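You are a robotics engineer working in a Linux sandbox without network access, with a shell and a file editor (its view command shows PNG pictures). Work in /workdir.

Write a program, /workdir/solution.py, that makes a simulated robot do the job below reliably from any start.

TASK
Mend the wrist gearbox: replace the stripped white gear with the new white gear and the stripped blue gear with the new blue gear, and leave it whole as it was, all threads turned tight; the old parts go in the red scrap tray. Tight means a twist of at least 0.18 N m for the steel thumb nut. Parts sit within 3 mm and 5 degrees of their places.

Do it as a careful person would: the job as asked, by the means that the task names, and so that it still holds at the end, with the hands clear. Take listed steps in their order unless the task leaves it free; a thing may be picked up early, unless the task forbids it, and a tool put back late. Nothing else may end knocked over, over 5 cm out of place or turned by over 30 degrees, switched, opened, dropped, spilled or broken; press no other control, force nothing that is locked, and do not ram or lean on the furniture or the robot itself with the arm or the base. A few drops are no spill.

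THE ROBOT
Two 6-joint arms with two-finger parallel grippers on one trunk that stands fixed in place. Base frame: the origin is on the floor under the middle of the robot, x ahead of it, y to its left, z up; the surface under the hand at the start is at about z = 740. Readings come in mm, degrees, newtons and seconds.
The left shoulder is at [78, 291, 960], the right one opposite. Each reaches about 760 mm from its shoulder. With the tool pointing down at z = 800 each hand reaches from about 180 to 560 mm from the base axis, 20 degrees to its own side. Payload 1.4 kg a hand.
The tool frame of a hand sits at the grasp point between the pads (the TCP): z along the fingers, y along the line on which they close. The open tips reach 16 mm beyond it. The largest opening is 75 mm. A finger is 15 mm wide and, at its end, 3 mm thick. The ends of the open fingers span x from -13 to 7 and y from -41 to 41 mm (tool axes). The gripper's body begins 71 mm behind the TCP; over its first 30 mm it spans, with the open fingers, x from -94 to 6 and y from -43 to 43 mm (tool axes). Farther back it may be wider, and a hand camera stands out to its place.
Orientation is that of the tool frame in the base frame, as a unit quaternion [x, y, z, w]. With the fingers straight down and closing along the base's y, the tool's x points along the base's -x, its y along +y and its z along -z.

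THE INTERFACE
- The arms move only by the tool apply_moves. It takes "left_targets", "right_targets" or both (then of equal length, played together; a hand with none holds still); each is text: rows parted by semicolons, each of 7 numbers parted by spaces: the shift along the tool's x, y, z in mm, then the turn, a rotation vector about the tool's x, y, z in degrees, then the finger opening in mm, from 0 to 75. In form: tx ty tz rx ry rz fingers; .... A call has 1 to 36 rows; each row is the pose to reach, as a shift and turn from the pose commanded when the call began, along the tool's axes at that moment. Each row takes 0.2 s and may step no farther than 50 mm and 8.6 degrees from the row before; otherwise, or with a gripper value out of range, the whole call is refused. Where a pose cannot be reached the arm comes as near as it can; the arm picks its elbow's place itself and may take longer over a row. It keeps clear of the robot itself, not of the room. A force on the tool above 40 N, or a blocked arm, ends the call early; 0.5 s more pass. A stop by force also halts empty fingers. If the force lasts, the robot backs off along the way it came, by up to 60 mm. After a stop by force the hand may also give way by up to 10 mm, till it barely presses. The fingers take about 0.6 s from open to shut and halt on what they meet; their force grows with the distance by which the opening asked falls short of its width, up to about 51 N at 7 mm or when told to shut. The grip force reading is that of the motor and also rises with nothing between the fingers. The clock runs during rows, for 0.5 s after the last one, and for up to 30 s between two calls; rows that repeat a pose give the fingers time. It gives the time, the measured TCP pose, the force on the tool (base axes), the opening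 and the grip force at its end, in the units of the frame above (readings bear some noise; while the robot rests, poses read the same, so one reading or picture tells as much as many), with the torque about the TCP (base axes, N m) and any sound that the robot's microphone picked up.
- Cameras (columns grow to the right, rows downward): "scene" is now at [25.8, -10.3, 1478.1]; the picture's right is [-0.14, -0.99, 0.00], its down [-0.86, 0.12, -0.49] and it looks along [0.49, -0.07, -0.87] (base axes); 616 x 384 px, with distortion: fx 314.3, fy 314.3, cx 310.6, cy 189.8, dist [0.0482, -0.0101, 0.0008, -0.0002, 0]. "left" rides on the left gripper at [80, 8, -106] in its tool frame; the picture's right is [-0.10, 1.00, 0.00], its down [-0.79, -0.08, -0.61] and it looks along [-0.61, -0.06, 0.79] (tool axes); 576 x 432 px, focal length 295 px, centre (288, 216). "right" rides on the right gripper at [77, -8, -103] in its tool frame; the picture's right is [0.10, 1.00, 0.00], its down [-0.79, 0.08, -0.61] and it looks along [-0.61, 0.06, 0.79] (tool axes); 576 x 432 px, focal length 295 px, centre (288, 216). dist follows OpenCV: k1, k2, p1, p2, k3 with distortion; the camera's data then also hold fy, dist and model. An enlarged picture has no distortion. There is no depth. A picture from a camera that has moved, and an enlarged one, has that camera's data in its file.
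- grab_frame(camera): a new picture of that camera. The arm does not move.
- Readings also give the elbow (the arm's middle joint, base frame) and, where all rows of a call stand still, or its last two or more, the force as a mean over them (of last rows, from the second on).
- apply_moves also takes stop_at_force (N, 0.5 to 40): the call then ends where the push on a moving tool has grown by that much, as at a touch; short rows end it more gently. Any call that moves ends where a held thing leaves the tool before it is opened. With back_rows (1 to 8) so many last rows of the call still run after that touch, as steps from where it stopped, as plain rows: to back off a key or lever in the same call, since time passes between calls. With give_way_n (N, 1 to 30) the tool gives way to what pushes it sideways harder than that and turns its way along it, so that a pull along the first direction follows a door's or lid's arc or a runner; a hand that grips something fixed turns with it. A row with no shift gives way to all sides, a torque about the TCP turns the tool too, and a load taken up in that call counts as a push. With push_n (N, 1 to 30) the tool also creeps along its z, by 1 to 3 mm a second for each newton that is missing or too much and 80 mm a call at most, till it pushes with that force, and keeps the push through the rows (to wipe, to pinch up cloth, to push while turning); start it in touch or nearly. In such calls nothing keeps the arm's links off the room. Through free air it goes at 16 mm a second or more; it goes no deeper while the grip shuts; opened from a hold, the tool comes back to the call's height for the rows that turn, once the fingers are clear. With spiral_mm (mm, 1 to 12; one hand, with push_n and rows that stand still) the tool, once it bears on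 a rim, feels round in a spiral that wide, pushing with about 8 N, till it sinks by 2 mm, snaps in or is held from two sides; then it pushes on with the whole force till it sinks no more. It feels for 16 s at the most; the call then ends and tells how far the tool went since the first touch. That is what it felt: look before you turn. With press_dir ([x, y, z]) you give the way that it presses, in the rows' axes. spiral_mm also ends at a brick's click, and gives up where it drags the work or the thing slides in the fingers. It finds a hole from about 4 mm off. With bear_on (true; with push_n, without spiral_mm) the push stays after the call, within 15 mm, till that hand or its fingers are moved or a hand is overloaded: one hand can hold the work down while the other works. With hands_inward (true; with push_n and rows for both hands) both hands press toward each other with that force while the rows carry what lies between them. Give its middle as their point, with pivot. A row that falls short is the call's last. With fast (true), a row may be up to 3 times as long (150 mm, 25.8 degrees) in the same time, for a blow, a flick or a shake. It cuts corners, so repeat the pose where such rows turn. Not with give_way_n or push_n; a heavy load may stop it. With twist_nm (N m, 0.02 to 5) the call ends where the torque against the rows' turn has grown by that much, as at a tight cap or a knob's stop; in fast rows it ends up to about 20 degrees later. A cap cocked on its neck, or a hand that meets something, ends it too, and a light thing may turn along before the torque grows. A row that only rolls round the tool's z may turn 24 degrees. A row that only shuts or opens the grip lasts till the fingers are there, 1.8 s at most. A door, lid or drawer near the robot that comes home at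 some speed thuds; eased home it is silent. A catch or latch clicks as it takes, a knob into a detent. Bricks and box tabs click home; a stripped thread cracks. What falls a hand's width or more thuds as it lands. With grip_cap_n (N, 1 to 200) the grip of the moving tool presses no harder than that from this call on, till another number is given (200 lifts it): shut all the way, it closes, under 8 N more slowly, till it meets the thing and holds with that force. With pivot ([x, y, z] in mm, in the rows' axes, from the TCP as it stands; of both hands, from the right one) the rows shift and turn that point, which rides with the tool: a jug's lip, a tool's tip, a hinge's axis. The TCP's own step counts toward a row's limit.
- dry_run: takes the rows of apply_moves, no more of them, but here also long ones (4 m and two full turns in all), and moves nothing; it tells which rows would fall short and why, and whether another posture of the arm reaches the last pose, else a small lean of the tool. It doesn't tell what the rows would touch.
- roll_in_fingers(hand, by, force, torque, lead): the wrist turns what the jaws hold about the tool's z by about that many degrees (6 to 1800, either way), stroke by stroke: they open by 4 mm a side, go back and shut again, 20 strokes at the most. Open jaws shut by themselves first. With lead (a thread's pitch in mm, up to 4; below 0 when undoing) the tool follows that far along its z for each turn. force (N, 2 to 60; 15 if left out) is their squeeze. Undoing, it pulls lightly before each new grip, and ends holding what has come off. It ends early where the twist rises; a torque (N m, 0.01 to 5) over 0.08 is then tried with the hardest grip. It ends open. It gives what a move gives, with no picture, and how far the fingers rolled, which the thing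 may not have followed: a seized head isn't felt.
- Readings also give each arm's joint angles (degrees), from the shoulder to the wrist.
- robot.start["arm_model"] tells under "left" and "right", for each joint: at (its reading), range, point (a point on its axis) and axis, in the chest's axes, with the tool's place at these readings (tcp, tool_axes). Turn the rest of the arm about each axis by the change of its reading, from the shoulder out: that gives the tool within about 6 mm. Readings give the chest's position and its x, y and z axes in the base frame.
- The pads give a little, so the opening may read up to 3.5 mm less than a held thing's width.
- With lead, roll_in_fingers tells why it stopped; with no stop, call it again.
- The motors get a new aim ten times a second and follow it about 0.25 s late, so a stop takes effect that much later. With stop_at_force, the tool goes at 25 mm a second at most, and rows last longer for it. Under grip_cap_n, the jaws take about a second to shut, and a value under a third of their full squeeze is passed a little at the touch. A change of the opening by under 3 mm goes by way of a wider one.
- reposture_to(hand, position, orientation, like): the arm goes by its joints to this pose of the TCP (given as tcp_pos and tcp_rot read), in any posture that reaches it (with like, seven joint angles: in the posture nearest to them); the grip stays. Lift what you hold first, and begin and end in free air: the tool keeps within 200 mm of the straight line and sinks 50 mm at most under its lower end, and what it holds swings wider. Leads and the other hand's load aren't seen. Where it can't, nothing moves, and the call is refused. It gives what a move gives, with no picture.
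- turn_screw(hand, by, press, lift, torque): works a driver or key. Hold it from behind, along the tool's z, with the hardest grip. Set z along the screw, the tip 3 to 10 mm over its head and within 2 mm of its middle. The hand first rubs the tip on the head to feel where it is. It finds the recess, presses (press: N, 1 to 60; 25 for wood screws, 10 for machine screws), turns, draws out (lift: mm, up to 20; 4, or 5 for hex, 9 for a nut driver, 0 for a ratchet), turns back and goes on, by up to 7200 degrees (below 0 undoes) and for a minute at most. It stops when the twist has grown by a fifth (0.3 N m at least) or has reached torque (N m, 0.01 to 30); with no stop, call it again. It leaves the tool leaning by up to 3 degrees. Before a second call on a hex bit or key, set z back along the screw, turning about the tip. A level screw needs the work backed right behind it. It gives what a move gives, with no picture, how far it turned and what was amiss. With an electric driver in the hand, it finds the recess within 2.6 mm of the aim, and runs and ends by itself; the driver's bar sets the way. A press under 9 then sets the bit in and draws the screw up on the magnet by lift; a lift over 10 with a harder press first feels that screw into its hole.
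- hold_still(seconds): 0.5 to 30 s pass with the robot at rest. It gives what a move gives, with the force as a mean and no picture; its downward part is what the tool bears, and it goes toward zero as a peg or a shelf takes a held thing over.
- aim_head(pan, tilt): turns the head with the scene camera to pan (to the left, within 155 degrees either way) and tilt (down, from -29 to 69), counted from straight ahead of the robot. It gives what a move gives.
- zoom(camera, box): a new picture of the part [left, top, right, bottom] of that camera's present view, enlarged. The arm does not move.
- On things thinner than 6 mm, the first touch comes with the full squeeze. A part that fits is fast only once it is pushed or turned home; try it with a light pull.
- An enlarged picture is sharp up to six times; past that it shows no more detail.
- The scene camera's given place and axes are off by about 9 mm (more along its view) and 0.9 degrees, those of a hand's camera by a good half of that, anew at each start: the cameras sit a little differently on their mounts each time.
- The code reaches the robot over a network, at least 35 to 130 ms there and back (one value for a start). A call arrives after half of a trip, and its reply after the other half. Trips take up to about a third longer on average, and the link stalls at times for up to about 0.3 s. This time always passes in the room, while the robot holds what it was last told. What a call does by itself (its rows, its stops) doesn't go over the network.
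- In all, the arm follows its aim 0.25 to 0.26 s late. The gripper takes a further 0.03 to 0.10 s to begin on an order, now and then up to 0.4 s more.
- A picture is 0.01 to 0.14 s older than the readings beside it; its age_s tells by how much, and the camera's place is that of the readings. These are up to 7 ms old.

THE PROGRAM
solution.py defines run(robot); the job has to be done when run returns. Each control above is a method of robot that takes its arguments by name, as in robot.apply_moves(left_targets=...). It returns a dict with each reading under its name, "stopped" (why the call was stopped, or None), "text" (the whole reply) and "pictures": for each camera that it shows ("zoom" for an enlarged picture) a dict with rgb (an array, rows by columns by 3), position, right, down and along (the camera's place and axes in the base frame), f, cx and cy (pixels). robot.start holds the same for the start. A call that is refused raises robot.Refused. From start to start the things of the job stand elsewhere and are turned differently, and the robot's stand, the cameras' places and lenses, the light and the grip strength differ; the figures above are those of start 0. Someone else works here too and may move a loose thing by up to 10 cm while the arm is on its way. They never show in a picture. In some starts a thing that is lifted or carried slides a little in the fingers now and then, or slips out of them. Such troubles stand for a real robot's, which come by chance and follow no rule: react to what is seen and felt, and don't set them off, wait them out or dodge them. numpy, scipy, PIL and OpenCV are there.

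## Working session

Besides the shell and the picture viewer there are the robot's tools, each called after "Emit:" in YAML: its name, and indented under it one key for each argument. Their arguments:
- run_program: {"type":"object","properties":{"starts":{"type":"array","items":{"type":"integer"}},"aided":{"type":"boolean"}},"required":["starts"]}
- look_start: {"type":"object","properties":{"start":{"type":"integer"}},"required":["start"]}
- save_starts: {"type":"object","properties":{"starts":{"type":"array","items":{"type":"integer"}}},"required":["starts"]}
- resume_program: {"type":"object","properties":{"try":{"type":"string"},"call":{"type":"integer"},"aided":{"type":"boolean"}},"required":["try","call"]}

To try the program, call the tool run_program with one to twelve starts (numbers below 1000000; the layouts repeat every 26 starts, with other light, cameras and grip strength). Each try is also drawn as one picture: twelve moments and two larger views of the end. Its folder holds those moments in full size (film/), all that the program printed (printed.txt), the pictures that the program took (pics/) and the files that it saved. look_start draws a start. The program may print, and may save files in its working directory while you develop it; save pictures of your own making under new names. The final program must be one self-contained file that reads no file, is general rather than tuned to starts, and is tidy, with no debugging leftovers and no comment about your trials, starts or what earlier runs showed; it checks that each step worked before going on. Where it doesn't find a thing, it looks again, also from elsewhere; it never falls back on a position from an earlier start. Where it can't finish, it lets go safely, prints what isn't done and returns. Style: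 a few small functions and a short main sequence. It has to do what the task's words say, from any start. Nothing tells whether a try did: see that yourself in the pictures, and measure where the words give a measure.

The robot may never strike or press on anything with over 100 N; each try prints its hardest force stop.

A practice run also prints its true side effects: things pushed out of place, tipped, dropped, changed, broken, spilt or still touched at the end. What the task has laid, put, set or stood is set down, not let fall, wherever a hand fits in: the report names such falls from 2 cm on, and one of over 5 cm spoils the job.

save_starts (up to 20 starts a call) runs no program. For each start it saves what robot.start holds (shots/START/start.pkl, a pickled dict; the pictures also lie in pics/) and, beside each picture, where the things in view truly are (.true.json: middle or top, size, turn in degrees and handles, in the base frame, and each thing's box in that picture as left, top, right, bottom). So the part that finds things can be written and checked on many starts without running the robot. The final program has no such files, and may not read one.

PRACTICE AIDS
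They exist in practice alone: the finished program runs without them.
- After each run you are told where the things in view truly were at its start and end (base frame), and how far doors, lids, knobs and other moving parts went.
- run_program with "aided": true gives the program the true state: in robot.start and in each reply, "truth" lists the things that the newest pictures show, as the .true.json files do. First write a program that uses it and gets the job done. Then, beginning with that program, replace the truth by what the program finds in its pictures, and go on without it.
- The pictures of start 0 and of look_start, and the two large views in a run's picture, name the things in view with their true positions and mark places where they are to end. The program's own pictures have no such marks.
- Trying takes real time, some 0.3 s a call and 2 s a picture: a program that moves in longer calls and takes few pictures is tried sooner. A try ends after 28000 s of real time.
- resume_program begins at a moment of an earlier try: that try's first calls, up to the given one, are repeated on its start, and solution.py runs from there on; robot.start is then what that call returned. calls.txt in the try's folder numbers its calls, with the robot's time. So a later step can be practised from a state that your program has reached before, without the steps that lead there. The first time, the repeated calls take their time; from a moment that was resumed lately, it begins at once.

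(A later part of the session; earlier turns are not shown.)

```bash
cd /workdir && ls && wc -l dev/mend.py && cat dev/cfg.json && sed -n 1,420p dev/mend.py
```

```text
dev
pics
runs
shots
solution.py
start0
tab.py
1484 dev/mend.py
{"drop":[28,55],"steps":[2,4,5,6,7,8,9,10,11,12,13,14],"p":0.6}
"""Mend the wrist gearbox: swap its two stripped gears and close it up again.

Lengths are in mm and angles in degrees. A pose is a 4x4 matrix, in the base frame
unless said otherwise. Things are located by fitting their outlines to the edges in
a picture. Each look at the gearbox also corrects the arm's idea of its own pose.
"""
from copy import deepcopy
from itertools import islice, product
from operator import itemgetter

import cv2
import numpy as np
from numpy.linalg import inv, norm
from scipy.spatial.transform import Rotation
from scipy.stats import qmc

TABLE = 740.0           # height of the work surface
TRAVEL = TABLE + 150    # finger ends clear everything on it at this height
THREAD = 6              # turns (and mm) from a nut's first bite to its seat
TIGHT = 0.33            # N m read on a nut, to have 0.18 beyond the joints' friction
UP = np.array([0.0, 0.0, 1.0])
first, second = itemgetter(0), itemgetter(1)


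class Mishap(Exception):
    """A step did not work out; it may be tried again."""


class Stuck(Exception):
    """The job cannot be finished."""


# ------------------------------------------------------------------ geometry

def unit(v):
    return v / norm(v, axis=-1, keepdims=True)


def pose(shift=(0, 0, 0), turn=(0, 0, 0)):
    T = np.eye(4)
    T[:3, :3] = Rotation.from_rotvec(turn, degrees=True).as_matrix()
    T[:3, 3] = shift
    return T


def frame(origin, axes):
    return pose(origin, Rotation.from_matrix(np.transpose(axes)).as_rotvec(degrees=True))


def twist(T):
    return np.r_[T[:3, 3], Rotation.from_matrix(T[:3, :3]).as_rotvec(degrees=True)]


def apply(T, points):
    return np.asarray(points, float) @ T[:3, :3].T + T[:3, 3]


def nudge(T, shift, turn=(0, 0, 0)):
    """T shifted, and turned about its own origin, along the base's axes."""
    return pose(T[:3, 3] + shift, turn) @ pose(-T[:3, 3]) @ T


def gap(A, B):
    """The shift and turn that nudge B onto A."""
    return np.r_[A[:3, 3] - B[:3, 3], twist(A @ inv(B))[3:]]


def spin(angle):
    return pose(turn=angle * UP)


def heading(v):
    return np.degrees(np.arctan2(v[1], v[0]))


def lean(T):
    """The angle between a frame's z and the vertical."""
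    return np.degrees(np.arccos(min(1, abs(T[2, 2]))))


def tipped(T):
    """The angle by which a part's axis is off the upright; 180 on its head."""
    return np.degrees(np.arccos(np.clip(T[2, 2], -1, 1)))


def tilt_of(tool):
    return np.degrees(np.arctan2(-tool[2, 0], -tool[2, 2]))


def wrap(angle):
    return (angle + 180) % 360 - 180


def aim(point, yaw, tilt):
    """The tool with its finger ends at point, leaning by tilt toward the heading yaw."""
    return pose(point, yaw * UP) @ pose(turn=(0, 180 - tilt, 0)) @ pose(-16 * UP)


# ------------------------------------------------------------------ shapes
# An outline is an array of rows: a point on an edge, then that edge's direction.

def line(a, b, step=2.0):
    a, b = np.array(a, float), np.array(b, float)
    n = max(2, int(norm(b - a) / step))
    return np.c_[a + (np.arange(n)[:, None] + 0.5) / n * (b - a), np.tile(unit(b - a), (n, 1))]


def ring(radius, z, y=0):
    a = np.linspace(0, 2 * np.pi, max(12, int(4 * radius)), endpoint=False)
    cos, sin = np.cos(a), np.sin(a)
    return np.c_[radius * cos, radius * sin + y, 0 * a + z, -sin, cos, 0 * a]


def rectangle(x, y, z, corner=0):
    return np.vstack([line((s * x, corner - y, z), (s * x, y - corner, z), 3) for s in (-1, 1)]
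                     + [line((corner - x, s * y, z), (x - corner, s * y, z)) for s in (-1, 1)])


def moved(T, outline):
    return np.c_[apply(T, outline[:, :3]), outline[:, 3:] @ T[:3, :3].T]


def teeth():
    """The outline of a 30-tooth wheel, 8 mm thick."""
    flank = np.array([[21.6, 1.02, 0, 1, -0.08, 0], [23.2, 0.65, 0, 0.92, -0.39, 0]])
    tooth = np.vstack([flank, flank * [1, -1, 1, 1, -1, 1], [23.9, 0, 0, 0, 1, 0], [20.6, 2.16, 0, -0.1, 1, 0]])
    return np.vstack([moved(pose(z * UP, angle * UP), tooth) for z in (0, 7.9) for angle in range(0, 360, 12)])


class Rod:
    """An upright cylinder."""

    def __init__(self, radius, low, high, y=0):
        self.radius, self.low, self.high, self.axis = radius, low, high, np.array([0, y, 0.0])

    def outline(self, eye):
        toward = (eye - self.axis) * [1, 1, 0]
        cos = min(1, self.radius / norm(toward))
        along, across = unit(toward) * cos, np.cross(UP, unit(toward)) * np.sqrt(1 - cos ** 2)
        feet = [self.axis + self.radius * (along + s * across) for s in (-1, 1)]
        return np.vstack([ring(self.radius, z, self.axis[1]) for z in (self.low, self.high)]
                         + [line(p + self.low * UP, p + self.high * UP) for p in feet])

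    def hides(self, points, rays):
        span = (np.array([self.low + 0.25, self.high - 0.25]) - points[:, 2:]) / rays[:, 2:]
        enter, leave = np.sort(span).clip(0, 1).T
        start, way = (points - self.axis)[:, :2], rays[:, :2]
        t = np.clip(-(start * way).sum(1) / (way ** 2).sum(1), enter, leave)
        return (leave > enter) & (norm(start + t[:, None] * way, axis=1) < self.radius - 0.25)

    def distance(self, points):
        out = norm((points - self.axis)[:, :2], axis=1) - self.radius
        return np.hypot(out.clip(0), (points[:, 2] - self.high).clip(0))


class Block:
    """A box between two corners."""

    def __init__(self, low, high):
        self.low, self.high = np.array(low, float), np.array(high, float)

    def hides(self, points, rays):
        a, b = (self.low + 0.25 - points) / rays, (self.high - 0.25 - points) / rays
        return np.minimum(a, b).max(1).clip(0) < np.maximum(a, b).min(1).clip(max=1)

    def distance(self, points):
        return norm(points - points.clip(self.low, self.high), axis=1)


class Thing:
    """A shape with its origin in the middle of its underside, and its pose, if known.

    rods and marks make up its outline, bulk is the rest of its body, top is the flat
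    outline by which it is spotted from afar, and tint is its log colour over the table's.
    """

    def __init__(self, name, top, tint, rods=(), bulk=(), marks=()):
        self.name, self.top, self.tint = name, top, np.array(tint)
        self.rods, self.solids, self.marks = list(rods), [*rods, *bulk], list(marks)
        radii = norm(top[:, :2], axis=1)
        self.round, self.size, self.height = np.ptp(radii) < 1, radii.max(), top[0, 2]
        self.pose = None

    def outline(self, eye):
        return np.vstack([rod.outline(eye) for rod in self.rods] + self.marks)

    def hull(self, place):
        return apply(place, self.outline(np.array([500.0, 0, 500]))[:, :3])

    def hides(self, points, eye, place):
        points, eye = apply(inv(place), points), apply(inv(place), eye)
        return np.any([solid.hides(points, eye - points + 1e-6) for solid in self.solids], axis=0)

    def distance(self, points):
        points = apply(inv(self.pose), points)
        return np.min([solid.distance(points) for solid in self.solids], axis=0)


class Part(Thing):
    """A loose part of the gearbox.

    seat is its (y, z) there and entry the height of the pin that it goes onto. neck is
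    the height from which up it is gripped, with its width there; rim is the same for its
    widest place, by which it is taken when it has fallen over.
    """

    def __init__(self, name, seat, entry, neck, rim, **shape):
        super().__init__(name, **shape)
        self.seat, self.entry, self.neck, self.rim = pose((0, *seat)), entry, neck, rim
        self.where, self.width, self.lost_at = 'gearbox', neck[1], None

    @property
    def opening(self):
        return self.width + 13

    def doubt(self, shift, turn):
        """The spreads of its pose. Round its own axis, a round part is known to a tooth's pitch."""
        return [shift, shift, shift, turn, turn, 3.6 if self.round else min(turn, 2)]

    def lose(self):
        self.where, self.pose, self.lost_at = 'loose', None, self.pose[:3, 3]

    def attitudes(self):
        """Turns that cover the ways in which it can come to lie."""
        if not self.round:
            return [spin(yaw) for yaw in range(-90, 90, 3)]
        return [spin(137.5 * k) @ pose(turn=(0, np.degrees(np.arccos(1 - k / 55)), 0)) for k in range(111)]

    def grasp(self, yaw, tilt):
        """The tool's pose on it. The flatter the fingers lie, the farther in and up they go."""
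        top = max([self.height] + [rod.high for rod in self.rods])
        height = np.interp(tilt, (45, 62), (self.neck[0] + 5.5 * np.sin(np.radians(tilt)), top - 2))
        return aim(apply(spin(yaw), (np.interp(tilt, (25, 55), (0, 3.5)), 0, height)), yaw, tilt)


def gear(name, tint, seat, hub_radius, hub_low, grip_z):
    high = 79 - seat[1]
    return Part(name, seat, 88.5, (grip_z, 2 * hub_radius - 1), (4, 46.5), top=ring(23, 8), tint=tint,
                rods=[Rod(hub_radius, hub_low, high)], bulk=[Rod(22.5, 0, 7.9), Rod(10.5, 8, hub_low)],
                marks=[teeth(), ring(3.15, high), ring(3.15, 0)])


def thumb_nut(name, y):
    return Part(name, (y, 88), 100, (4, 25), (10, 25), top=ring(13, 15), tint=(-0.4, -0.3, -0.2),
                rods=[Rod(13, 5, 15), Rod(7.3, 0, 5)],
                marks=[moved(spin(angle), ring(3.2, z)) for angle in (0, 15) for z in (0, 15)])


def bearing_bar():
    top = rectangle(14.9, 101.9, 8)
    holes = [ring(3.5, 8, y) for y in (-88, -31.5, 0, 31.5, 88)]
    return Part('bearing bar', (0, 80), 100, (0.5, 30), (4, 30), top=top, tint=(-0.9, -0.85, -0.75),
                bulk=[Block((-14.9, -101.9, 0), (14.9, 101.9, 8))],
                marks=[top, rectangle(14.9, 101.9, 0), *holes])


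def casing():
    label = [(-30.4, 9.2, 6), (-30.4, -72.2, 6), (-30.4, -72.2, 26.3), (-30.4, 9.2, 26.3)]
    rods, marks = [], [line(label[i - 1], label[i], 2.5) for i in range(4)]
    for s in (-1, 1):
        rods += [Rod(6.95, 40, 80, 88 * s), Rod(2.95, 80, 98.3, 88 * s)]
        marks += [ring(1.9, 99.9, 88 * s), ring(4.55, 8.5, 114 * s),
                  line((-10, 123.7 * s, 5.5), (10, 123.7 * s, 5.5))]
    for y, collar in ((-31.5, 58.8), (0, 49.8), (31.5, 40.9)):
        rods += [Rod(5.5, 40, collar, y), Rod(3, collar, 85.3, y)]
        marks += [ring(1.4, 88.5, y)]
    bulk = [Block((-30, -102, 0), (30, 102, 39.5)), Block((-12, -124, 0), (12, 124, 5.5)),
            Block((30, 48, 0), (83, 78, 36)), Rod(10.5, 40, 49, 63)]
    return Thing('gearbox', rectangle(14.9, 101.9, 88), (-0.9, -0.85, -0.75), rods, bulk, marks)


def scrap_tray():
    rim = rectangle(54.5, 74.5, 27.5, corner=12)
    walls = [Block((x - 1, -73, 0), (x + 1, 73, 27.5)) for x in (-52, 52)]
    walls += [Block((-53, y - 1, 0), (53, y + 1, 27.5)) for y in (-72, 72)]
    return Thing('red scrap tray', rim, (0, -0.7, -0.65), bulk=[Block((-52, -72, 0), (52, 72, 4)), *walls],
                 marks=[rim, rectangle(53.5, 73.5, 3, corner=12)])


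# ------------------------------------------------------------------ fitting outlines

class View:
    """A picture with the pose of its camera. Pixels under the given hulls are not used."""

    def __init__(self, picture, camera, hulls=()):
        self.image = cv2.GaussianBlur(picture['rgb'].astype(np.float32), (0, 0), 0.8)
        self.camera, self.eye, self.f = camera, camera[:3, 3], picture['f']
        self.centre = np.array([picture['cx'], picture['cy']]) - 0.5
        self.size = np.array(self.image.shape[1::-1])
        self.clear = np.zeros(self.image.shape[:2], np.uint8)
        self.clear[3:-3, 3:-3] = 1
        self.mask(hulls)

    def mask(self, hulls):
        for hull in hulls:
            cv2.fillConvexPoly(self.clear, cv2.convexHull(self.project(hull).astype(np.int32)), 0)

    def project(self, points):
        p = apply(inv(self.camera), points)
        return p[..., :2] / p[..., 2:].clip(1) * self.f + self.centre

    def sample(self, uv):
        return cv2.remap(self.image, uv.astype(np.float32), None, cv2.INTER_LINEAR,
                         borderMode=cv2.BORDER_REPLICATE)

    def shows(self, uv):
        uv = uv.clip(0, self.size - 1).astype(int)
        return self.clear[uv[..., 1], uv[..., 0]] > 0

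    def slid(self, T, point, uv):
        """The pose T swung round the eye till its point is at the pixel uv."""
        ray = self.camera[:3, :3] @ np.r_[(uv - self.centre) / self.f, 1]
        turn = np.degrees(np.cross(unit(apply(T, point) - self.eye), unit(ray)))
        return pose(self.eye, turn) @ pose(-self.eye) @ T

    def trace(self, outline, everywhere=False):
        """Which rows of an outline are in the clear (or anywhere in the picture), their pixels and normals."""
        uv = self.project(outline[:, :3])
        along = unit(self.project(outline[:, :3] + 0.05 * outline[:, 3:]) - uv + 1e-12)
        seen = ((uv > 0) & (uv < self.size - 1)).all(1) if everywhere else self.shows(uv)
        return seen, uv[seen], along[seen, ::-1] * [1, -1]

    def crossings(self, uv, normals, reach):
        """Offsets and strengths (0 to 1) of the picture's edges along each normal."""
        steps = np.arange(-reach - 2, reach + 3)
        across = uv[:, None] + steps[:, None] * normals[:, None]
        profile = np.mean([self.sample(across + k * normals[:, None, ::-1] * [1, -1]) for k in range(-2, 3)], 0)
        slope = norm(profile[:, 2:] - profile[:, :-2], axis=2)
        a, b, c = slope[:, :-2], slope[:, 1:-1], slope[:, 2:]
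        peak = (b > a) & (b >= c)
        contrast = (b / (profile[:, 2:-2].mean(2) + 25)) ** 2
        return (steps[2:-2] + peak * 0.5 * (a - c) / np.minimum(a - 2 * b + c, -1e-9),
                peak * contrast / (contrast + 0.06 ** 2))


def edge_maps(image, clear, shrink):
    """How much more edge than usual each pixel has, for twelve directions."""
    smooth = cv2.GaussianBlur(np.log(image + 25), (0, 0), 0.4 * shrink)
    gx, gy = cv2.Sobel(smooth, -1, 1, 0) / 4, cv2.Sobel(smooth, -1, 0, 1) / 4
    xx, xy, yy = (gx * gx).sum(2), (gx * gy).sum(2), (gy * gy).sum(2)
    maps = []
    for angle in np.arange(12) * np.pi / 6:
        aligned = ((xx - yy) * np.cos(angle) + 2 * xy * np.sin(angle)).clip(0) / (xx + yy + 1e-9)
        edge = (aligned ** 4 * (xx + yy) / (xx + yy + 0.06 ** 2) * clear).astype(np.float32)
        edge = cv2.resize(edge, None, fx=1 / shrink, fy=1 / shrink, interpolation=cv2.INTER_AREA)
        maps.append(cv2.GaussianBlur(edge, (0, 0), 0.8) - 0.7 * cv2.blur(edge, (13, 13)))
    return np.array(maps)


def direction_bins(normals):
    return np.round(np.arctan2(normals[:, 1], normals[:, 0]) / np.pi * 12).astype(int) % 12


def agreement(normals, values):
    """The mean of values over an outline's points; low unless its edges along and across both have their share."""
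    main = np.linalg.eigh(normals.T @ normals)[1][:, 1]
    along = (normals @ main) ** 2
    weights = np.array([along / (along.sum() + 3), (1 - along) / (len(along) - along.sum() + 3)], np.float32)
    return np.sqrt(np.tensordot(weights, values, 1).clip(0).prod(0))


def best_matches(view, trials, middle, reach, least=-1):
    """Slide outlines, each at a trial pose, over the picture by up to reach pixels: the six best poses."""
    shrink = 2 if reach < 70 else 3
    r = int(reach / shrink)
    maps = np.pad(edge_maps(view.image, view.clear, shrink), ((0, 0), (r, r + 1), (r, r + 1)))
    windows = np.lib.stride_tricks.sliding_window_view(maps, (2 * r + 1, 2 * r + 1), (1, 2))
    pixel, ranked = view.project(middle), []
    for outline, T in trials:
        centre = outline[:, :3].mean(0)
        T = view.slid(T, centre, pixel)
        uv, normals = view.trace(moved(T, outline), everywhere=True)[1:]
        u, v = np.round((uv + 0.5) / shrink - 0.5).astype(int).T
        match = agreement(normals, windows[direction_bins(normals), v, u])
        shift = (np.array(np.unravel_index(match.argmax(), match.shape))[::-1] - r) * shrink
        ranked.append((match.max(), view.slid(T, centre, pixel + shift)))
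    return [T for score, T in sorted(ranked, key=first, reverse=True)[:6] if score > least]


def refine(views, outline, T, guess, doubt, slack):
    """Pull an outline onto the edges within slack pixels: pose, score (0 to 1), covariance."""
    for tolerance in np.geomspace(slack, 0.7, 2 + int(2 * np.log(slack))):
        matches = []
        for view in views:
            width = max(0.7, tolerance * (view.f / views[0].f) ** 0.5)
            seen, uv, normals = view.trace(moved(T, outline))
            if seen.any():
                matches.append((view, width, outline[seen, :3], uv, normals,
                                *view.crossings(uv, normals, int(2.5 * width) + 2)))
        for _ in range(3):
            hessian, hits = inv(doubt), []
            pull = -hessian @ twist(inv(guess) @ T)
            for view, width, points, uv, normals, offsets, strengths in matches:
                misses = offsets - ((view.project(apply(T, points)) - uv) * normals).sum(1)[:, None]
                weights = strengths * np.exp(-0.5 * (misses / width) ** 2)
                miss, hit = misses[np.arange(len(uv)), weights.argmax(1)], weights.max(1)
                in_camera = inv(view.camera) @ T
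                p = apply(in_camera, points)
                slope = np.c_[normals, -(normals * p[:, :2]).sum(1) / p[:, 2]] * view.f / p[:, 2:]
                slope = slope @ in_camera[:3, :3]
                J = np.c_[slope, np.radians(np.cross(points, slope))]
                weighted = J.T * hit / (2 * width) ** 2
                hessian, pull = hessian + weighted @ J, pull + weighted @ miss
                hits.append(agreement(normals, hit))
            step = np.linalg.solve(hessian, pull)
            T = T @ pose(step[:3], step[3:])
    return T, np.mean(hits or [0]), inv(hessian)


def fit(views, outline, guess, doubt):
    """Fit an outline whose pose is guess, with the covariance doubt in its own frame."""
    doubt = np.diag(np.square(doubt)) if np.ndim(doubt) == 1 else doubt
    middle, best = outline[:, :3].mean(0), (guess, -1, doubt)
    shifts = [views[0].project(apply(guess @ pose(x[:3], x[3:]), middle)) for x in np.linalg.cholesky(doubt).T]
    spread = norm(shifts - views[0].project(apply(guess, middle)))
    for share in (1, 0.5, 0.25):
        samples = (qmc.Halton(6, seed=0).random(64) - 0.5) * 3.4 * share @ np.linalg.cholesky(doubt).T
        starts = best_matches(views[0], [(outline, best[0] @ pose(x[:3], x[3:])) for x in samples],
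                              apply(best[0], middle), min(150, 8 + 2.2 * share * spread))
        T = max((refine(views[:1], outline, T, guess, doubt, 3) for T in starts), key=second)[0]
```

```bash
cd /workdir && sed -n 420,940p dev/mend.py
```

```text
        T = max((refine(views[:1], outline, T, guess, doubt, 3) for T in starts), key=second)[0]
        best = max(best, refine(views, outline, T, guess, doubt, 1.5), key=second)
        if not 0.25 < best[1] < 0.62:
            break
    return best


# ------------------------------------------------------------------ cameras

class Camera:
    """The head's camera, or that of a hand."""

    def __init__(self, robot, name, hand=None):
        self.robot, self.name, self.hand = robot, name, hand
        self.picture = robot.start['pictures'][name]

    def pose(self):
        if self.hand:
            return self.hand.camera_pose()
        return frame(self.picture['position'], [self.picture[axis] for axis in ('right', 'down', 'along')])

    def view(self, picture):
        return View(picture, self.pose(), self.hand.finger_hulls() if self.hand else ())

    def wide(self):
        if self.hand:
            self.hand.settle()
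        self.picture = self.robot.grab_frame(camera=self.name)['pictures'][self.name]
        return self.view(self.picture)

    def zoom(self, point, half_width):
        """A picture that reaches half_width mm to the left and right of point."""
        if self.hand:
            self.hand.settle()
        wide = View(self.picture, self.pose())
        depth = max(50, apply(inv(wide.camera), point)[2])
        half = np.clip(half_width / depth * wide.f / wide.size[0], 0.08, 0.49) * wide.size
        centre = wide.project(point).clip(half, wide.size - half)
        box = [int(edge) for edge in np.r_[centre - half, centre + half]]
        return self.view(self.robot.zoom(camera=self.name, box=box)['pictures']['zoom'])


class Survey:
    """Views of the bench, laid out as a map seen from above."""
    CELL = 2
    GRID = np.dstack(np.meshgrid(np.arange(240, 860, CELL), np.arange(-620, 620, CELL)))

    def __init__(self, views):
        self.views = views

    def map(self, height):
        points = np.dstack([self.GRID, np.full(self.GRID.shape[:2], TABLE + height)])
        image, known = np.zeros(points.shape, np.float32), np.zeros(points.shape[:2], np.uint8)
        for view in self.views:
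            uv = view.project(points)
            fresh = view.shows(uv) & (known == 0)
            image[fresh], known[fresh] = view.sample(uv)[fresh], 1
        return image, cv2.erode(known, np.ones((5, 5)))

    def read(self, layer, points):
        u, v = np.moveaxis(((points[..., :2] - self.GRID[0, 0]) / self.CELL).astype(int), -1, 0)
        return layer[v.clip(0, layer.shape[0] - 1), u.clip(0, layer.shape[1] - 1)]

    def spots(self, thing, count=6):
        """The poses at which the map looks most like the top of a thing, best first."""
        image, known = self.map(thing.height)
        maps = np.pad(edge_maps(image, known, 1), ((0, 0), (60, 60), (60, 60)))
        windows = np.lib.stride_tricks.sliding_window_view(maps, known.shape, (1, 2))
        tint = np.log(image + 25) - np.log(cv2.medianBlur(image.astype(np.uint8), 151) + 25.0)
        like = np.exp(-(norm(tint - thing.tint, axis=2) / (0.3 + 0.4 * norm(thing.tint))) ** 2)
        yaws, scores = range(-90, -89 if thing.round else 90, 3), []
        for yaw in yaws:
            top = moved(spin(yaw), thing.top)
            cells = np.round(top[:, :2] / self.CELL).astype(int) + 60
            bins = direction_bins(top[:, 4:2:-1] * [1, -1])
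            inside = cv2.fillConvexPoly(np.zeros((121, 121)), cv2.convexHull(cells.astype(np.int32)), 1)
            scores.append(sum(windows[b, v, u] for b, (u, v) in zip(bins, cells)) / len(top)
                          * cv2.filter2D(like, -1, inside / inside.sum()))
        best, spots = np.max(scores, axis=0), []
        for _ in range(count):
            v, u = np.unravel_index(best.argmax(), best.shape)
            spots.append(pose((*self.GRID[v, u], TABLE), yaws[np.argmax([s[v, u] for s in scores])] * UP))
            best[norm(self.GRID - self.GRID[v, u], axis=2) < 1.5 * thing.size] = -1
        return spots

    def room(self, things):
        """Each cell's distance from what is neither bare table nor one of things; below 0 inside it."""
        image, known = self.map(0)
        smooth = cv2.GaussianBlur(np.log(image + 25), (0, 0), 0.7)
        slope = np.hypot(norm(cv2.Sobel(smooth, -1, 1, 0), axis=2), norm(cv2.Sobel(smooth, -1, 0, 1), axis=2))
        bare = ((slope < 0.45) & (known > 0)).astype(np.uint8)
        floor = np.dstack([self.GRID, np.full(known.shape, TABLE)]).reshape(-1, 3)
        for thing in things:
            covered = thing.hides(floor, self.views[0].eye, thing.pose).reshape(known.shape)
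            bare |= cv2.dilate(covered.astype(np.uint8), np.ones((17, 17)))
        _, labels, stats, _ = cv2.connectedComponentsWithStats(cv2.erode(bare, np.ones((13, 13))))
        table = cv2.dilate((labels == 1 + stats[1:, cv2.CC_STAT_AREA].argmax()).astype(np.uint8), np.ones((13, 13)))
        table = cv2.morphologyEx(table, cv2.MORPH_CLOSE, np.ones((7, 7)))
        outside, inside = (cv2.distanceTransform(mask, cv2.DIST_L2, 5) for mask in (table, 1 - table))
        return (outside - inside) * self.CELL


# ------------------------------------------------------------------ arms

# One finger, shut, in the tool frame: corners of its pad, then of its back.
FINGER = np.array([[5.7, 0, 16], [-5.2, 0.05, 16.1], [-19.6, 0.15, -0.1], [-45, 2, -29], [-70, 0, -62],
                   [5.9, 3.05, 15], [6, 7.67, -11], [6.2, 16.6, -32.7], [6, 34, -62]])
# The gripper's body, and the camera on its stalk.
BODY = np.array([[x, y, z] for x in (-94, -44, 6) for y in (-45, 0, 45) for z in (-71, -130)]
                + [[x, 0, -106] for x in (25, 45, 65)]
                + [[88 + x, y, -112 + z] for x, z in ((-14, 0), (0, 14), (14, 0)) for y in (-18, 18)], float)


def fingers(opening, rows):
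    """Points or outline rows of a shut finger, as those of both fingers at an opening."""
    rows = rows + np.eye(rows.shape[1])[1] * opening / 2
    return rows, rows * np.resize([1, -1, 1], rows.shape[1])


def headroom(tool, opening):
    """How far the tool can sink before it meets the plane z = 0."""
    return min(apply(tool, BODY)[:, 2].min() - 4, apply(tool, np.vstack(fingers(opening, FINGER)))[:, 2].min())


class Chain:
    """An arm's kinematics."""
    JOINTS = [0, 1, 3, 4, 5, 6]

    def __init__(self, model, chest):
        self.rest, self.limits = np.array(model['at'])[self.JOINTS], np.array(model['range'])[self.JOINTS]
        self.points = np.array(model['point'])[self.JOINTS] + chest
        self.axes = unit(np.array(model['axis'])[self.JOINTS])
        self.tool = frame(np.add(model['tcp'], chest), model['tool_axes'])

    def forward(self, angles):
        """The tool's pose, and how it moves per degree of each joint."""
        T, axes, points = np.eye(4), [], []
        turns = Rotation.from_rotvec(self.axes * (angles - self.rest)[:, None], degrees=True).as_matrix()
        for axis, point, turn in zip(self.axes, self.points, turns):
            axes.append(T[:3, :3] @ axis)
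            points.append(apply(T, point))
            T[:3] = T[:3] @ np.block([[turn, (point - turn @ point)[:, None]], [np.eye(4)[3]]])
        T = T @ self.tool
        return T, np.c_[np.radians(np.cross(axes, T[:3, 3] - points)), axes].T

    def solve(self, target, angles, margin=0):
        """Joint angles for a pose, kept margin from their limits, and whether they reach it."""
        scale = np.array([1, 1, 1, 3.5, 3.5, 3.5])
        for _ in range(30):
            T, J = self.forward(angles)
            error, J = gap(target, T) * scale, J * scale[:, None]
            if norm(error) < 0.3:
                return angles, True
            angles = angles + np.linalg.solve(J.T @ J + (0.002 + 0.0005 * error @ error) * np.eye(6), J.T @ error)
            angles = angles.clip(self.limits[:, 0] + margin, self.limits[:, 1] - margin)
        return angles, False


class Hand:
    """One arm. Poses given to it and by it are true ones, not those that its motors read."""
    # The spread of what the readings miss: joint offsets, the frame's offset, the
    # camera's turn on its mount, sag under load, and the joints' play.
    ERRORS = np.array([0.7, 1, 1, 2, 2, 2.5, 15, 15, 8, 0.3, 0.3, 1, 0.4, 0.4, 0.4,
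                       0.5, 0.5, 0.5, 0.13, 0.05, 0.05, 0.1, 0.12, 0.15])

    def __init__(self, robot, name, side):
        self.robot, self.name, self.side, self.reply = robot, name, side, robot.start
        self.chain = Chain(robot.start['arm_model'][name], robot.start['chest position'])
        self.camera = Camera(robot, name, self)
        self.mount = frame((79.5, 7.6 * side, -105.3), [[-0.0965 * side, 0.9953, 0],
                           [-0.787, -0.0765 * side, -0.612], [-0.609, -0.059 * side, 0.791]])
        self.errors, self.doubt = np.zeros(len(self.ERRORS)), np.diag(self.ERRORS ** 2)
        self.command, self.in_step, self.opening = self.read_pose(), False, 75
        self.last_look, self.parked, self.still = self.angles(), False, True
        self.part, self.grasp = None, None      # what it holds, and its pose in that part's frame

    def get(self, reading):
        return np.array(self.reply[f'{self.name}_{reading}'])

    def angles(self):
        return self.get('joint angles')[Chain.JOINTS]

    def read_pose(self):
        return pose(self.get('tcp_pos'), Rotation.from_quat(self.get('tcp_rot')).as_rotvec(degrees=True))

    def effect(self, angles):
        """How far each of the errors moves the tool."""
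        T, J = self.chain.forward(angles)
        rigid = np.eye(6)
        rigid[:3, 3:] = np.radians(np.cross(np.eye(3), T[:3, 3] - (450, 0, TABLE + 60))).T
        return np.hstack([J, rigid, np.zeros((6, 3)), J[:, 1:4] * -J[2, 1:4] / 5.2, J])

    def pose(self, errors=None):
        offset = self.effect(self.angles()) @ (self.errors if errors is None else errors)
        return nudge(self.read_pose(), offset[:3], offset[3:])

    def camera_pose(self, errors=None):
        errors = self.errors if errors is None else errors
        return self.pose(errors) @ self.mount @ pose(turn=errors[12:15])

    def finger_hulls(self):
        pieces = FINGER[[0, 1, 2, 5, 6]] + [0, 0, 1], FINGER[[2, 3, 4, 6, 7, 8]]
        pieces = [np.vstack([piece + [0, y, 0] for y in (-0.7, 1)]) for piece in pieces]
        hulls = [hull for piece in pieces for hull in fingers(self.get('opening'), piece)]
        return [apply(self.pose(), hull) for hull in hulls + [BODY[BODY[:, 0] < 10]]]

    def solve(self, target):
        """The command that brings the tool to a pose, and the joint angles near it."""
        command, angles = target, self.chain.rest
        for _ in range(2):
            angles, _ = self.chain.solve(command, angles)
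            offset = -self.effect(angles) @ self.errors
            command = nudge(target, offset[:3], offset[3:])
        return command, angles

    def strain(self, target):
        """How much too straight the elbow is at a pose to feel well; infinite if it is out of reach."""
        angles, reached = self.chain.solve(*self.solve(target), margin=5)
        return max(0, 55 - angles[2]) if reached and angles[2] > 22 else np.inf

    def reaches(self, target):
        return self.strain(target) < np.inf

    def easiest(self, options):
        """Of pairs of a cost and a pose, the best that the arm can work at and rise from."""
        best = np.inf, None
        for cost, tool in sorted(options, key=first):
            if cost < best[0] and self.reaches(nudge(tool, (TRAVEL - tool[2, 3]) * UP)):
                best = min(best, (cost + self.strain(tool), tool), key=first)
        return best

    def update(self, reply):
        """Take in new readings, and follow the held part."""
        self.reply, part = reply, self.part
        if part and self.get('opening') < part.width - 5:
            self.part = None
            part.lose()
            raise Mishap(f'the {part.name} slipped out of the fingers')
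        if part:
            part.pose = self.pose() @ inv(self.grasp)

    def settle(self):
        """Come to rest for a picture, which is a little older than the readings."""
        for _ in range(4):
            if not self.still:
                before = self.read_pose()
                self.update(self.robot.hold_still(seconds=0.5))
                self.still = norm(gap(self.read_pose(), before)) < 2

    def play(self, commands, openings, **options):
        """Run through commands. Returns whether one of the stops asked for has ended it."""
        rows = [' '.join(f'{value:.2f}' for value in (*twist(inv(self.command) @ command), opening))
                for command, opening in zip(commands, openings)]
        self.reply = self.robot.apply_moves(**{f'{self.name}_targets': ';'.join(rows)}, **options)
        self.command, self.opening, self.parked, self.still = commands[-1], openings[-1], False, False
        stopped = self.reply['stopped']
        if stopped or 'push_n' in options or 'out of reach' in self.reply['text']:
            self.command, self.in_step = self.read_pose(), False
        self.update(self.reply)
        if stopped and not options:
            raise Mishap(f'the {self.name} arm was stopped: {stopped}')
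        return bool(stopped)

    def glide(self, command, opening=None, step=30, rest=0, **options):
        way = gap(command, self.command)
        n = int(np.ceil(max(1, norm(way[:3]) / step, norm(way[3:]) / 8)))
        n = min(n, 36 - rest)
        commands = [nudge(self.command, *np.split(way * min(1, k / n), 2)) for k in range(1, n + rest + 1)]
        return self.play(commands, [self.opening if opening is None else opening] * len(commands), **options)

    def move(self, target, **options):
        return self.glide(self.solve(target)[0], **options)

    def feel(self, target, beyond=0):
        """Go down to a pose, or a little beyond, till the tool touches; how high over it that is.

        The joints' friction can pass for a light touch, so an early one is tried again harder.
        """
        for force in (8, 12, 17):
            stopped = self.move(nudge(target, -beyond * UP), step=4, stop_at_force=force)
            height = gap(self.pose(), target)[2]
            if not stopped or height < 2:
                break
        return height

    def rise(self, height, **options):
        return self.glide(nudge(self.command, height * UP), **options)

    def grip(self, opening):
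        self.glide(self.command, opening)

    def turn(self, point, angle, **options):
        """Turn about the upright through a point."""
        pivot = apply(self.command @ inv(self.pose()), point)
        whole = [pose(pivot, a * UP) @ pose(-pivot) @ self.command
                 for a in np.linspace(0, angle, 2 + int(abs(angle) / 7))[1:]]
        return self.play(whole + whole[-1:], [self.opening] * (len(whole) + 1), **options)

    def resync(self):
        """After a stop it is not known exactly what is commanded; command the present pose afresh."""
        if not self.in_step:
            self.command, self.in_step, self.still = self.read_pose(), True, False
            self.update(self.robot.reposture_to(
                hand=self.name, position=self.get('tcp_pos').tolist(), orientation=self.get('tcp_rot').tolist(),
                like=self.get('joint angles').tolist()))

    def travel(self, target, opening=None):
        """Go up (and inward, at the end of the arm's reach), across, and down to a target."""
        for inward in (0, 25, 25):
            ends = apply(self.pose(), 16 * UP)
            if ends[2] < TRAVEL - 10:
                way = (TRAVEL - ends[2]) * UP + inward * unit((self.chain.points[0] - ends) * [1, 1, 0])
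                self.glide(nudge(self.command, way))
            self.resync()
        drop = TRAVEL - apply(target, 16 * UP)[2]
        if drop > 10:
            self.move(nudge(target, drop * UP), opening=opening, step=40)
            self.resync()
        self.move(target, opening=opening, rest=1)

    def park(self):
        """Stand aside, out of the other arm's way and out of the head's view."""
        if not self.parked:
            self.travel(aim((240, 470 * self.side, TRAVEL + 45), 15 * self.side, 22))
            self.parked = True

    def find_mount(self):
        """Find where the camera sits, from the outline of the fingers."""
        outline = np.vstack([line(FINGER[a], FINGER[b], 1.5) for a, b in ((0, 1), (1, 2), (2, 3), (5, 6), (6, 7))]
                            + [line(FINGER[0] + [0, 0.2, 0], FINGER[0] + [0, 1, 0], 0.2)])
        view = self.camera.zoom(self.pose()[:3, 3], 50)
        view.clear[3:-3, 3:-3] = 1
        tool, score, _ = fit([view], np.vstack(fingers(self.get('opening'), outline)), self.pose(),
                             [5, 5, 5, 0.4, 0.4, 0.4])
        if score < 0.6:
            raise Mishap(f'the {self.name} camera does not make out its fingers')
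        self.mount = inv(tool) @ self.pose() @ self.mount

    def correct(self, views, outline, place):
        """Update the errors (a Kalman step) from views of an outline that is known to be at place."""
        keep = np.r_[np.ones(18), np.exp(-np.abs(self.angles() - self.last_look) / 0.3 - 0.3)]
        self.errors, self.last_look = self.errors * keep, self.angles()
        self.doubt = self.doubt * np.outer(keep, keep) + np.diag(self.ERRORS ** 2 * (1 - keep ** 2))
        H = np.transpose([twist(inv(place) @ views[0].camera @ inv(self.camera_pose(self.errors + 0.1 * e)) @ place)
                          for e in np.eye(len(self.errors))]) / 0.1
        expected = H @ self.doubt @ H.T + np.diag([0.2, 0.2, 0.2, 0.06, 0.06, 0.06]) ** 2
        seen, score, noise = fit(views, outline, place, 2 * expected)
        if score < 0.5:
            self.doubt = self.doubt + np.diag(0.3 * self.ERRORS) ** 2
            raise Mishap(f'the {self.name} camera does not make out the gearbox')
        gain = self.doubt @ H.T @ inv(expected + 4 * noise)
        self.errors = self.errors + gain @ twist(inv(place) @ seen)
        self.doubt = self.doubt - gain @ H @ self.doubt


# ------------------------------------------------------------------ the bench

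class Bench:
    """What is known of the things, and how to see and reach them."""

    def __init__(self, robot):
        self.robot, self.head = robot, Camera(robot, 'scene')
        self.hands = [Hand(robot, 'left', 1), Hand(robot, 'right', -1)]
        self.box, self.tray, self.bar = casing(), scrap_tray(), bearing_bar()
        self.nuts = [thumb_nut('left thumb nut', 88), thumb_nut('right thumb nut', -88)]
        self.brass = gear('brass gear', (-0.1, -0.4, -1.2), (-31.5, 59), 12, 8, 9.5)
        self.old_blue = gear('stripped blue gear', (-0.9, -0.6, -0.2), (0, 50), 6.6, 17, 18.5)
        self.old_white = gear('stripped white gear', (-0.2, -0.2, -0.2), (31.5, 41), 6.6, 17, 23)
        self.new_blue = gear('new blue gear', (-0.9, -0.45, 0.1), (0, 50), 6.6, 17, 18.5)
        self.new_white = gear('new white gear', (0.23, 0.27, 0.33), (31.5, 41), 6.6, 17, 23)
        self.new_blue.where = self.new_white.where = 'table'
        self.parts = [*self.nuts, self.bar, self.brass, self.old_blue, self.old_white, self.new_white, self.new_blue]
        self.survey = self.room = None

    def known(self, but=None):
        return [thing for thing in (self.box, self.tray, *self.parts) if thing.pose is not None and thing is not but]

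    def outline(self, thing, place, eye):
        """What an eye sees of a thing at place, in the thing's frame. The gearbox includes its parts."""
        shapes = [(thing, place)]
        if thing is self.box:
            shapes += [(part, place @ (part.seat if part.pose is None else inv(thing.pose) @ part.pose))
                       for part in self.parts if part.where == 'gearbox']
        rows = [moved(T, shape.outline(apply(inv(T), eye))) for shape, T in shapes]
        rows = np.vstack([edges if shape is thing or not shape.round else
                          edges[norm(edges[:, :2] - T[:2, 3], axis=1) < 20] for (shape, T), edges in zip(shapes, rows)])
        for shape, T in {**{other: other.pose for other in self.known()}, **dict(shapes)}.items():
            rows = rows[~shape.hides(rows[:, :3], eye, T)]
        return moved(inv(place), rows)

    def see(self, camera, thing, guess, doubt):
        """A thing's pose from a close look near a guess, and how well it fits there."""
        view = camera.zoom(apply(guess, thing.height / 2 * UP), 1.3 * thing.size + 2.5 * doubt[0] + 15)
        outline = self.outline(thing, guess, view.eye)
        if view.trace(moved(guess, outline))[0].sum() < 25:
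            return guess, 0
        return fit([view], outline, guess, doubt)[:2]

    def face(self, pan):
        """Give the head a clear view of the bench."""
        for hand in self.hands:
            hand.park()
        self.robot.aim_head(pan=pan, tilt=55)
        self.head.wide()

    def vantages(self):
        """Cameras with a survey of the bench: the head's, then those of the hands."""
        for pan in (0, 15):
            self.face(pan)
            yield self.head, Survey([self.head.zoom(np.array([490, y, TABLE]), 400) for y in (-290, 270)])
        for hand in self.hands:
            for point, yaw in (((420, 330), -60), ((330, 150), 10)):
                hand.travel(aim((point[0], point[1] * hand.side, TRAVEL + 40), yaw * hand.side, 10))
                yield hand.camera, Survey([hand.camera.wide()])
            hand.park()

    def shift(self, thing, place):
        """Record a thing's pose, with that of the parts in it."""
        for part in self.parts:
            if thing is {'gearbox': self.box, 'tray': self.tray}.get(part.where):
                part.pose = place @ (part.seat if thing.pose is None else inv(thing.pose) @ part.pose)
        thing.pose = place

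    def spot(self, camera, survey, thing):
        """Look closely at the likely spots in a survey; whether the thing is at one of them."""
        eye = camera.pose()[:3, 3]
        for guess in survey.spots(thing):
            if any(norm(other.pose[:3, 3] - guess[:3, 3]) < 20 for other in self.known(but=thing)):
                continue
            guess = guess if guess[0, 0] > 0 else guess @ spin(180)
            place, score = self.see(camera, thing, guess, [3, 3, 8, 1, 1, 3.6 if thing.round else 1.5])
            if score > 0.48:
                origin = eye + (place[:3, 3] - eye) * (TABLE - eye[2]) / (place[2, 3] - eye[2])
                self.shift(thing, pose(origin, heading(place[:3, 0]) * UP))
                return True
        return False

    def find(self, *missing):
        """Search the bench for things that stand on it."""
        for camera, survey in self.vantages():
            missing = [thing for thing in missing if not self.spot(camera, survey, thing)]
            if camera is self.head:
                self.survey = survey
            if not missing:
                held = [hand.part for hand in self.hands]
                self.room = self.survey.room([thing for thing in self.known() if thing not in held])
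                return
        raise Stuck('cannot find the ' + ' or the '.join(thing.name for thing in missing))

    def landings(self, part, T, eye):
        """Where a part seen at T can lie on that line of sight: on the first thing in the way, on the table."""
        points, ray = part.hull(T)[::3], unit(T[:3, 3] - eye)
        far = (TABLE - points[:, 2].min()) / ray[2]
        met = (d for d in np.arange(far - 150, far - 15, 4)
               if any(other.distance(points + d * ray).min() < 1 for other in self.known(but=part)))
        return [nudge(T, d * ray) for d in (*islice(met, 1), far)]

    def fit_lying(self, view, part, T):
        """From a rough pose of a fallen part: how much of the view it explains, its score and its pose."""
        for turn in (7, 3):
            ray, doubt = unit(apply(inv(T), view.eye)), np.diag(np.square(part.doubt(2.0, turn)))
            doubt[:3, :3] += 12 ** 2 * np.outer(ray, ray)
            outline = self.outline(part, T, view.eye)
            if view.trace(moved(T, outline))[0].sum() < 0.25 * len(part.hull(T)):
                return -np.inf, 0, T
            T, score, _ = fit([view], outline, T, doubt)
            if score < 0.3:
                break
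        if tipped(T) > 20:      # what was there before the part fell is not the part
            score -= max(0, refine(self.survey.views, outline, T, T, np.eye(6) * 0.1, 1.5)[1] - 0.25)
        landing = min(self.landings(part, T, view.eye), key=lambda place: norm(gap(place, T)))
        return (score - 0.4) * len(outline), score, landing if norm(gap(landing, T)) < 20 else T

    def look_round(self, camera, part, point):
        """The best fit of a part round a point, be it seen from its top, its side or its underside."""
        view = camera.zoom(point, 140)
        unexplained, aspects = deepcopy(view), {}
        unexplained.mask([other.hull(other.pose) for other in self.known(but=part) if other.round])
        for turn in part.attitudes():
            T = pose(point) @ turn
            eye = apply(inv(T), view.eye)
            rows = part.outline(eye)
            aspects.setdefault(np.digitize(unit(eye)[2], (-0.35, 0.35)), []).append(
                (rows[~part.hides(rows[:, :3], eye, np.eye(4))], T))
        rough = [T for trials in aspects.values() for T in best_matches(unexplained, trials, point, 90, 0.08)[:4]]
        return max((self.fit_lying(view, part, place) for T in rough for place in self.landings(part, T, view.eye)),
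                   key=first, default=(-np.inf, 0, None))

    def look_places(self, part, fits):
        """Cameras and points to look for a lost part: the head ever farther off, then a hand where it nearly fitted."""
        start = np.r_[part.lost_at[:2], TABLE + 30]
        steps = sorted(product(range(-425, 426, 85), range(-600, 601, 75), [0]), key=norm)
        for point in start + steps:
            if 260 < point[0] < 720 and abs(point[1]) < 600:
                yield self.head, point
        for point in [start] + [T[:3, 3] for _, score, T in sorted(fits, key=first)[:-4:-1] if score]:
            for hand in sorted(self.hands, key=lambda hand: -hand.side * point[1]):
                yaw = heading(point - hand.chain.points[0])
                tool = aim(apply(pose((*point[:2], TRAVEL), yaw * UP), (-45, 0, 0)), yaw, 10)
                if hand.reaches(tool):
                    self.use(hand)
                    hand.travel(tool, opening=75)
                    yield hand.camera, point

    def hunt(self, part):
        """Find a part that has fallen or been moved, however it lies."""
        self.face(0)
        seat, fits = self.goal(part, 'gearbox'), []
        seen, score = self.see(self.head, part, seat, part.doubt(2, 1.5))
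        sight = unit(gap(seat, self.head.pose())[:3])
        if score > 0.55 and lean(seen) < 4 and norm(np.cross(gap(seen, seat)[:3], sight)) < 2.5:
            part.pose, part.where = seat, 'gearbox'
            return
        for camera, point in self.look_places(part, fits):
            fits.append(self.look_round(camera, part, point))
            if fits[-1][1] > 0.53:
                return self.note(part, max(fits[-1], self.look_round(camera, part, fits[-1][2][:3, 3]), key=first)[2])
        raise Stuck(f'cannot find the {part.name}')

    def note(self, part, seen):
        """Record where a part is seen: standing on the table, in the tray, or loose."""
```

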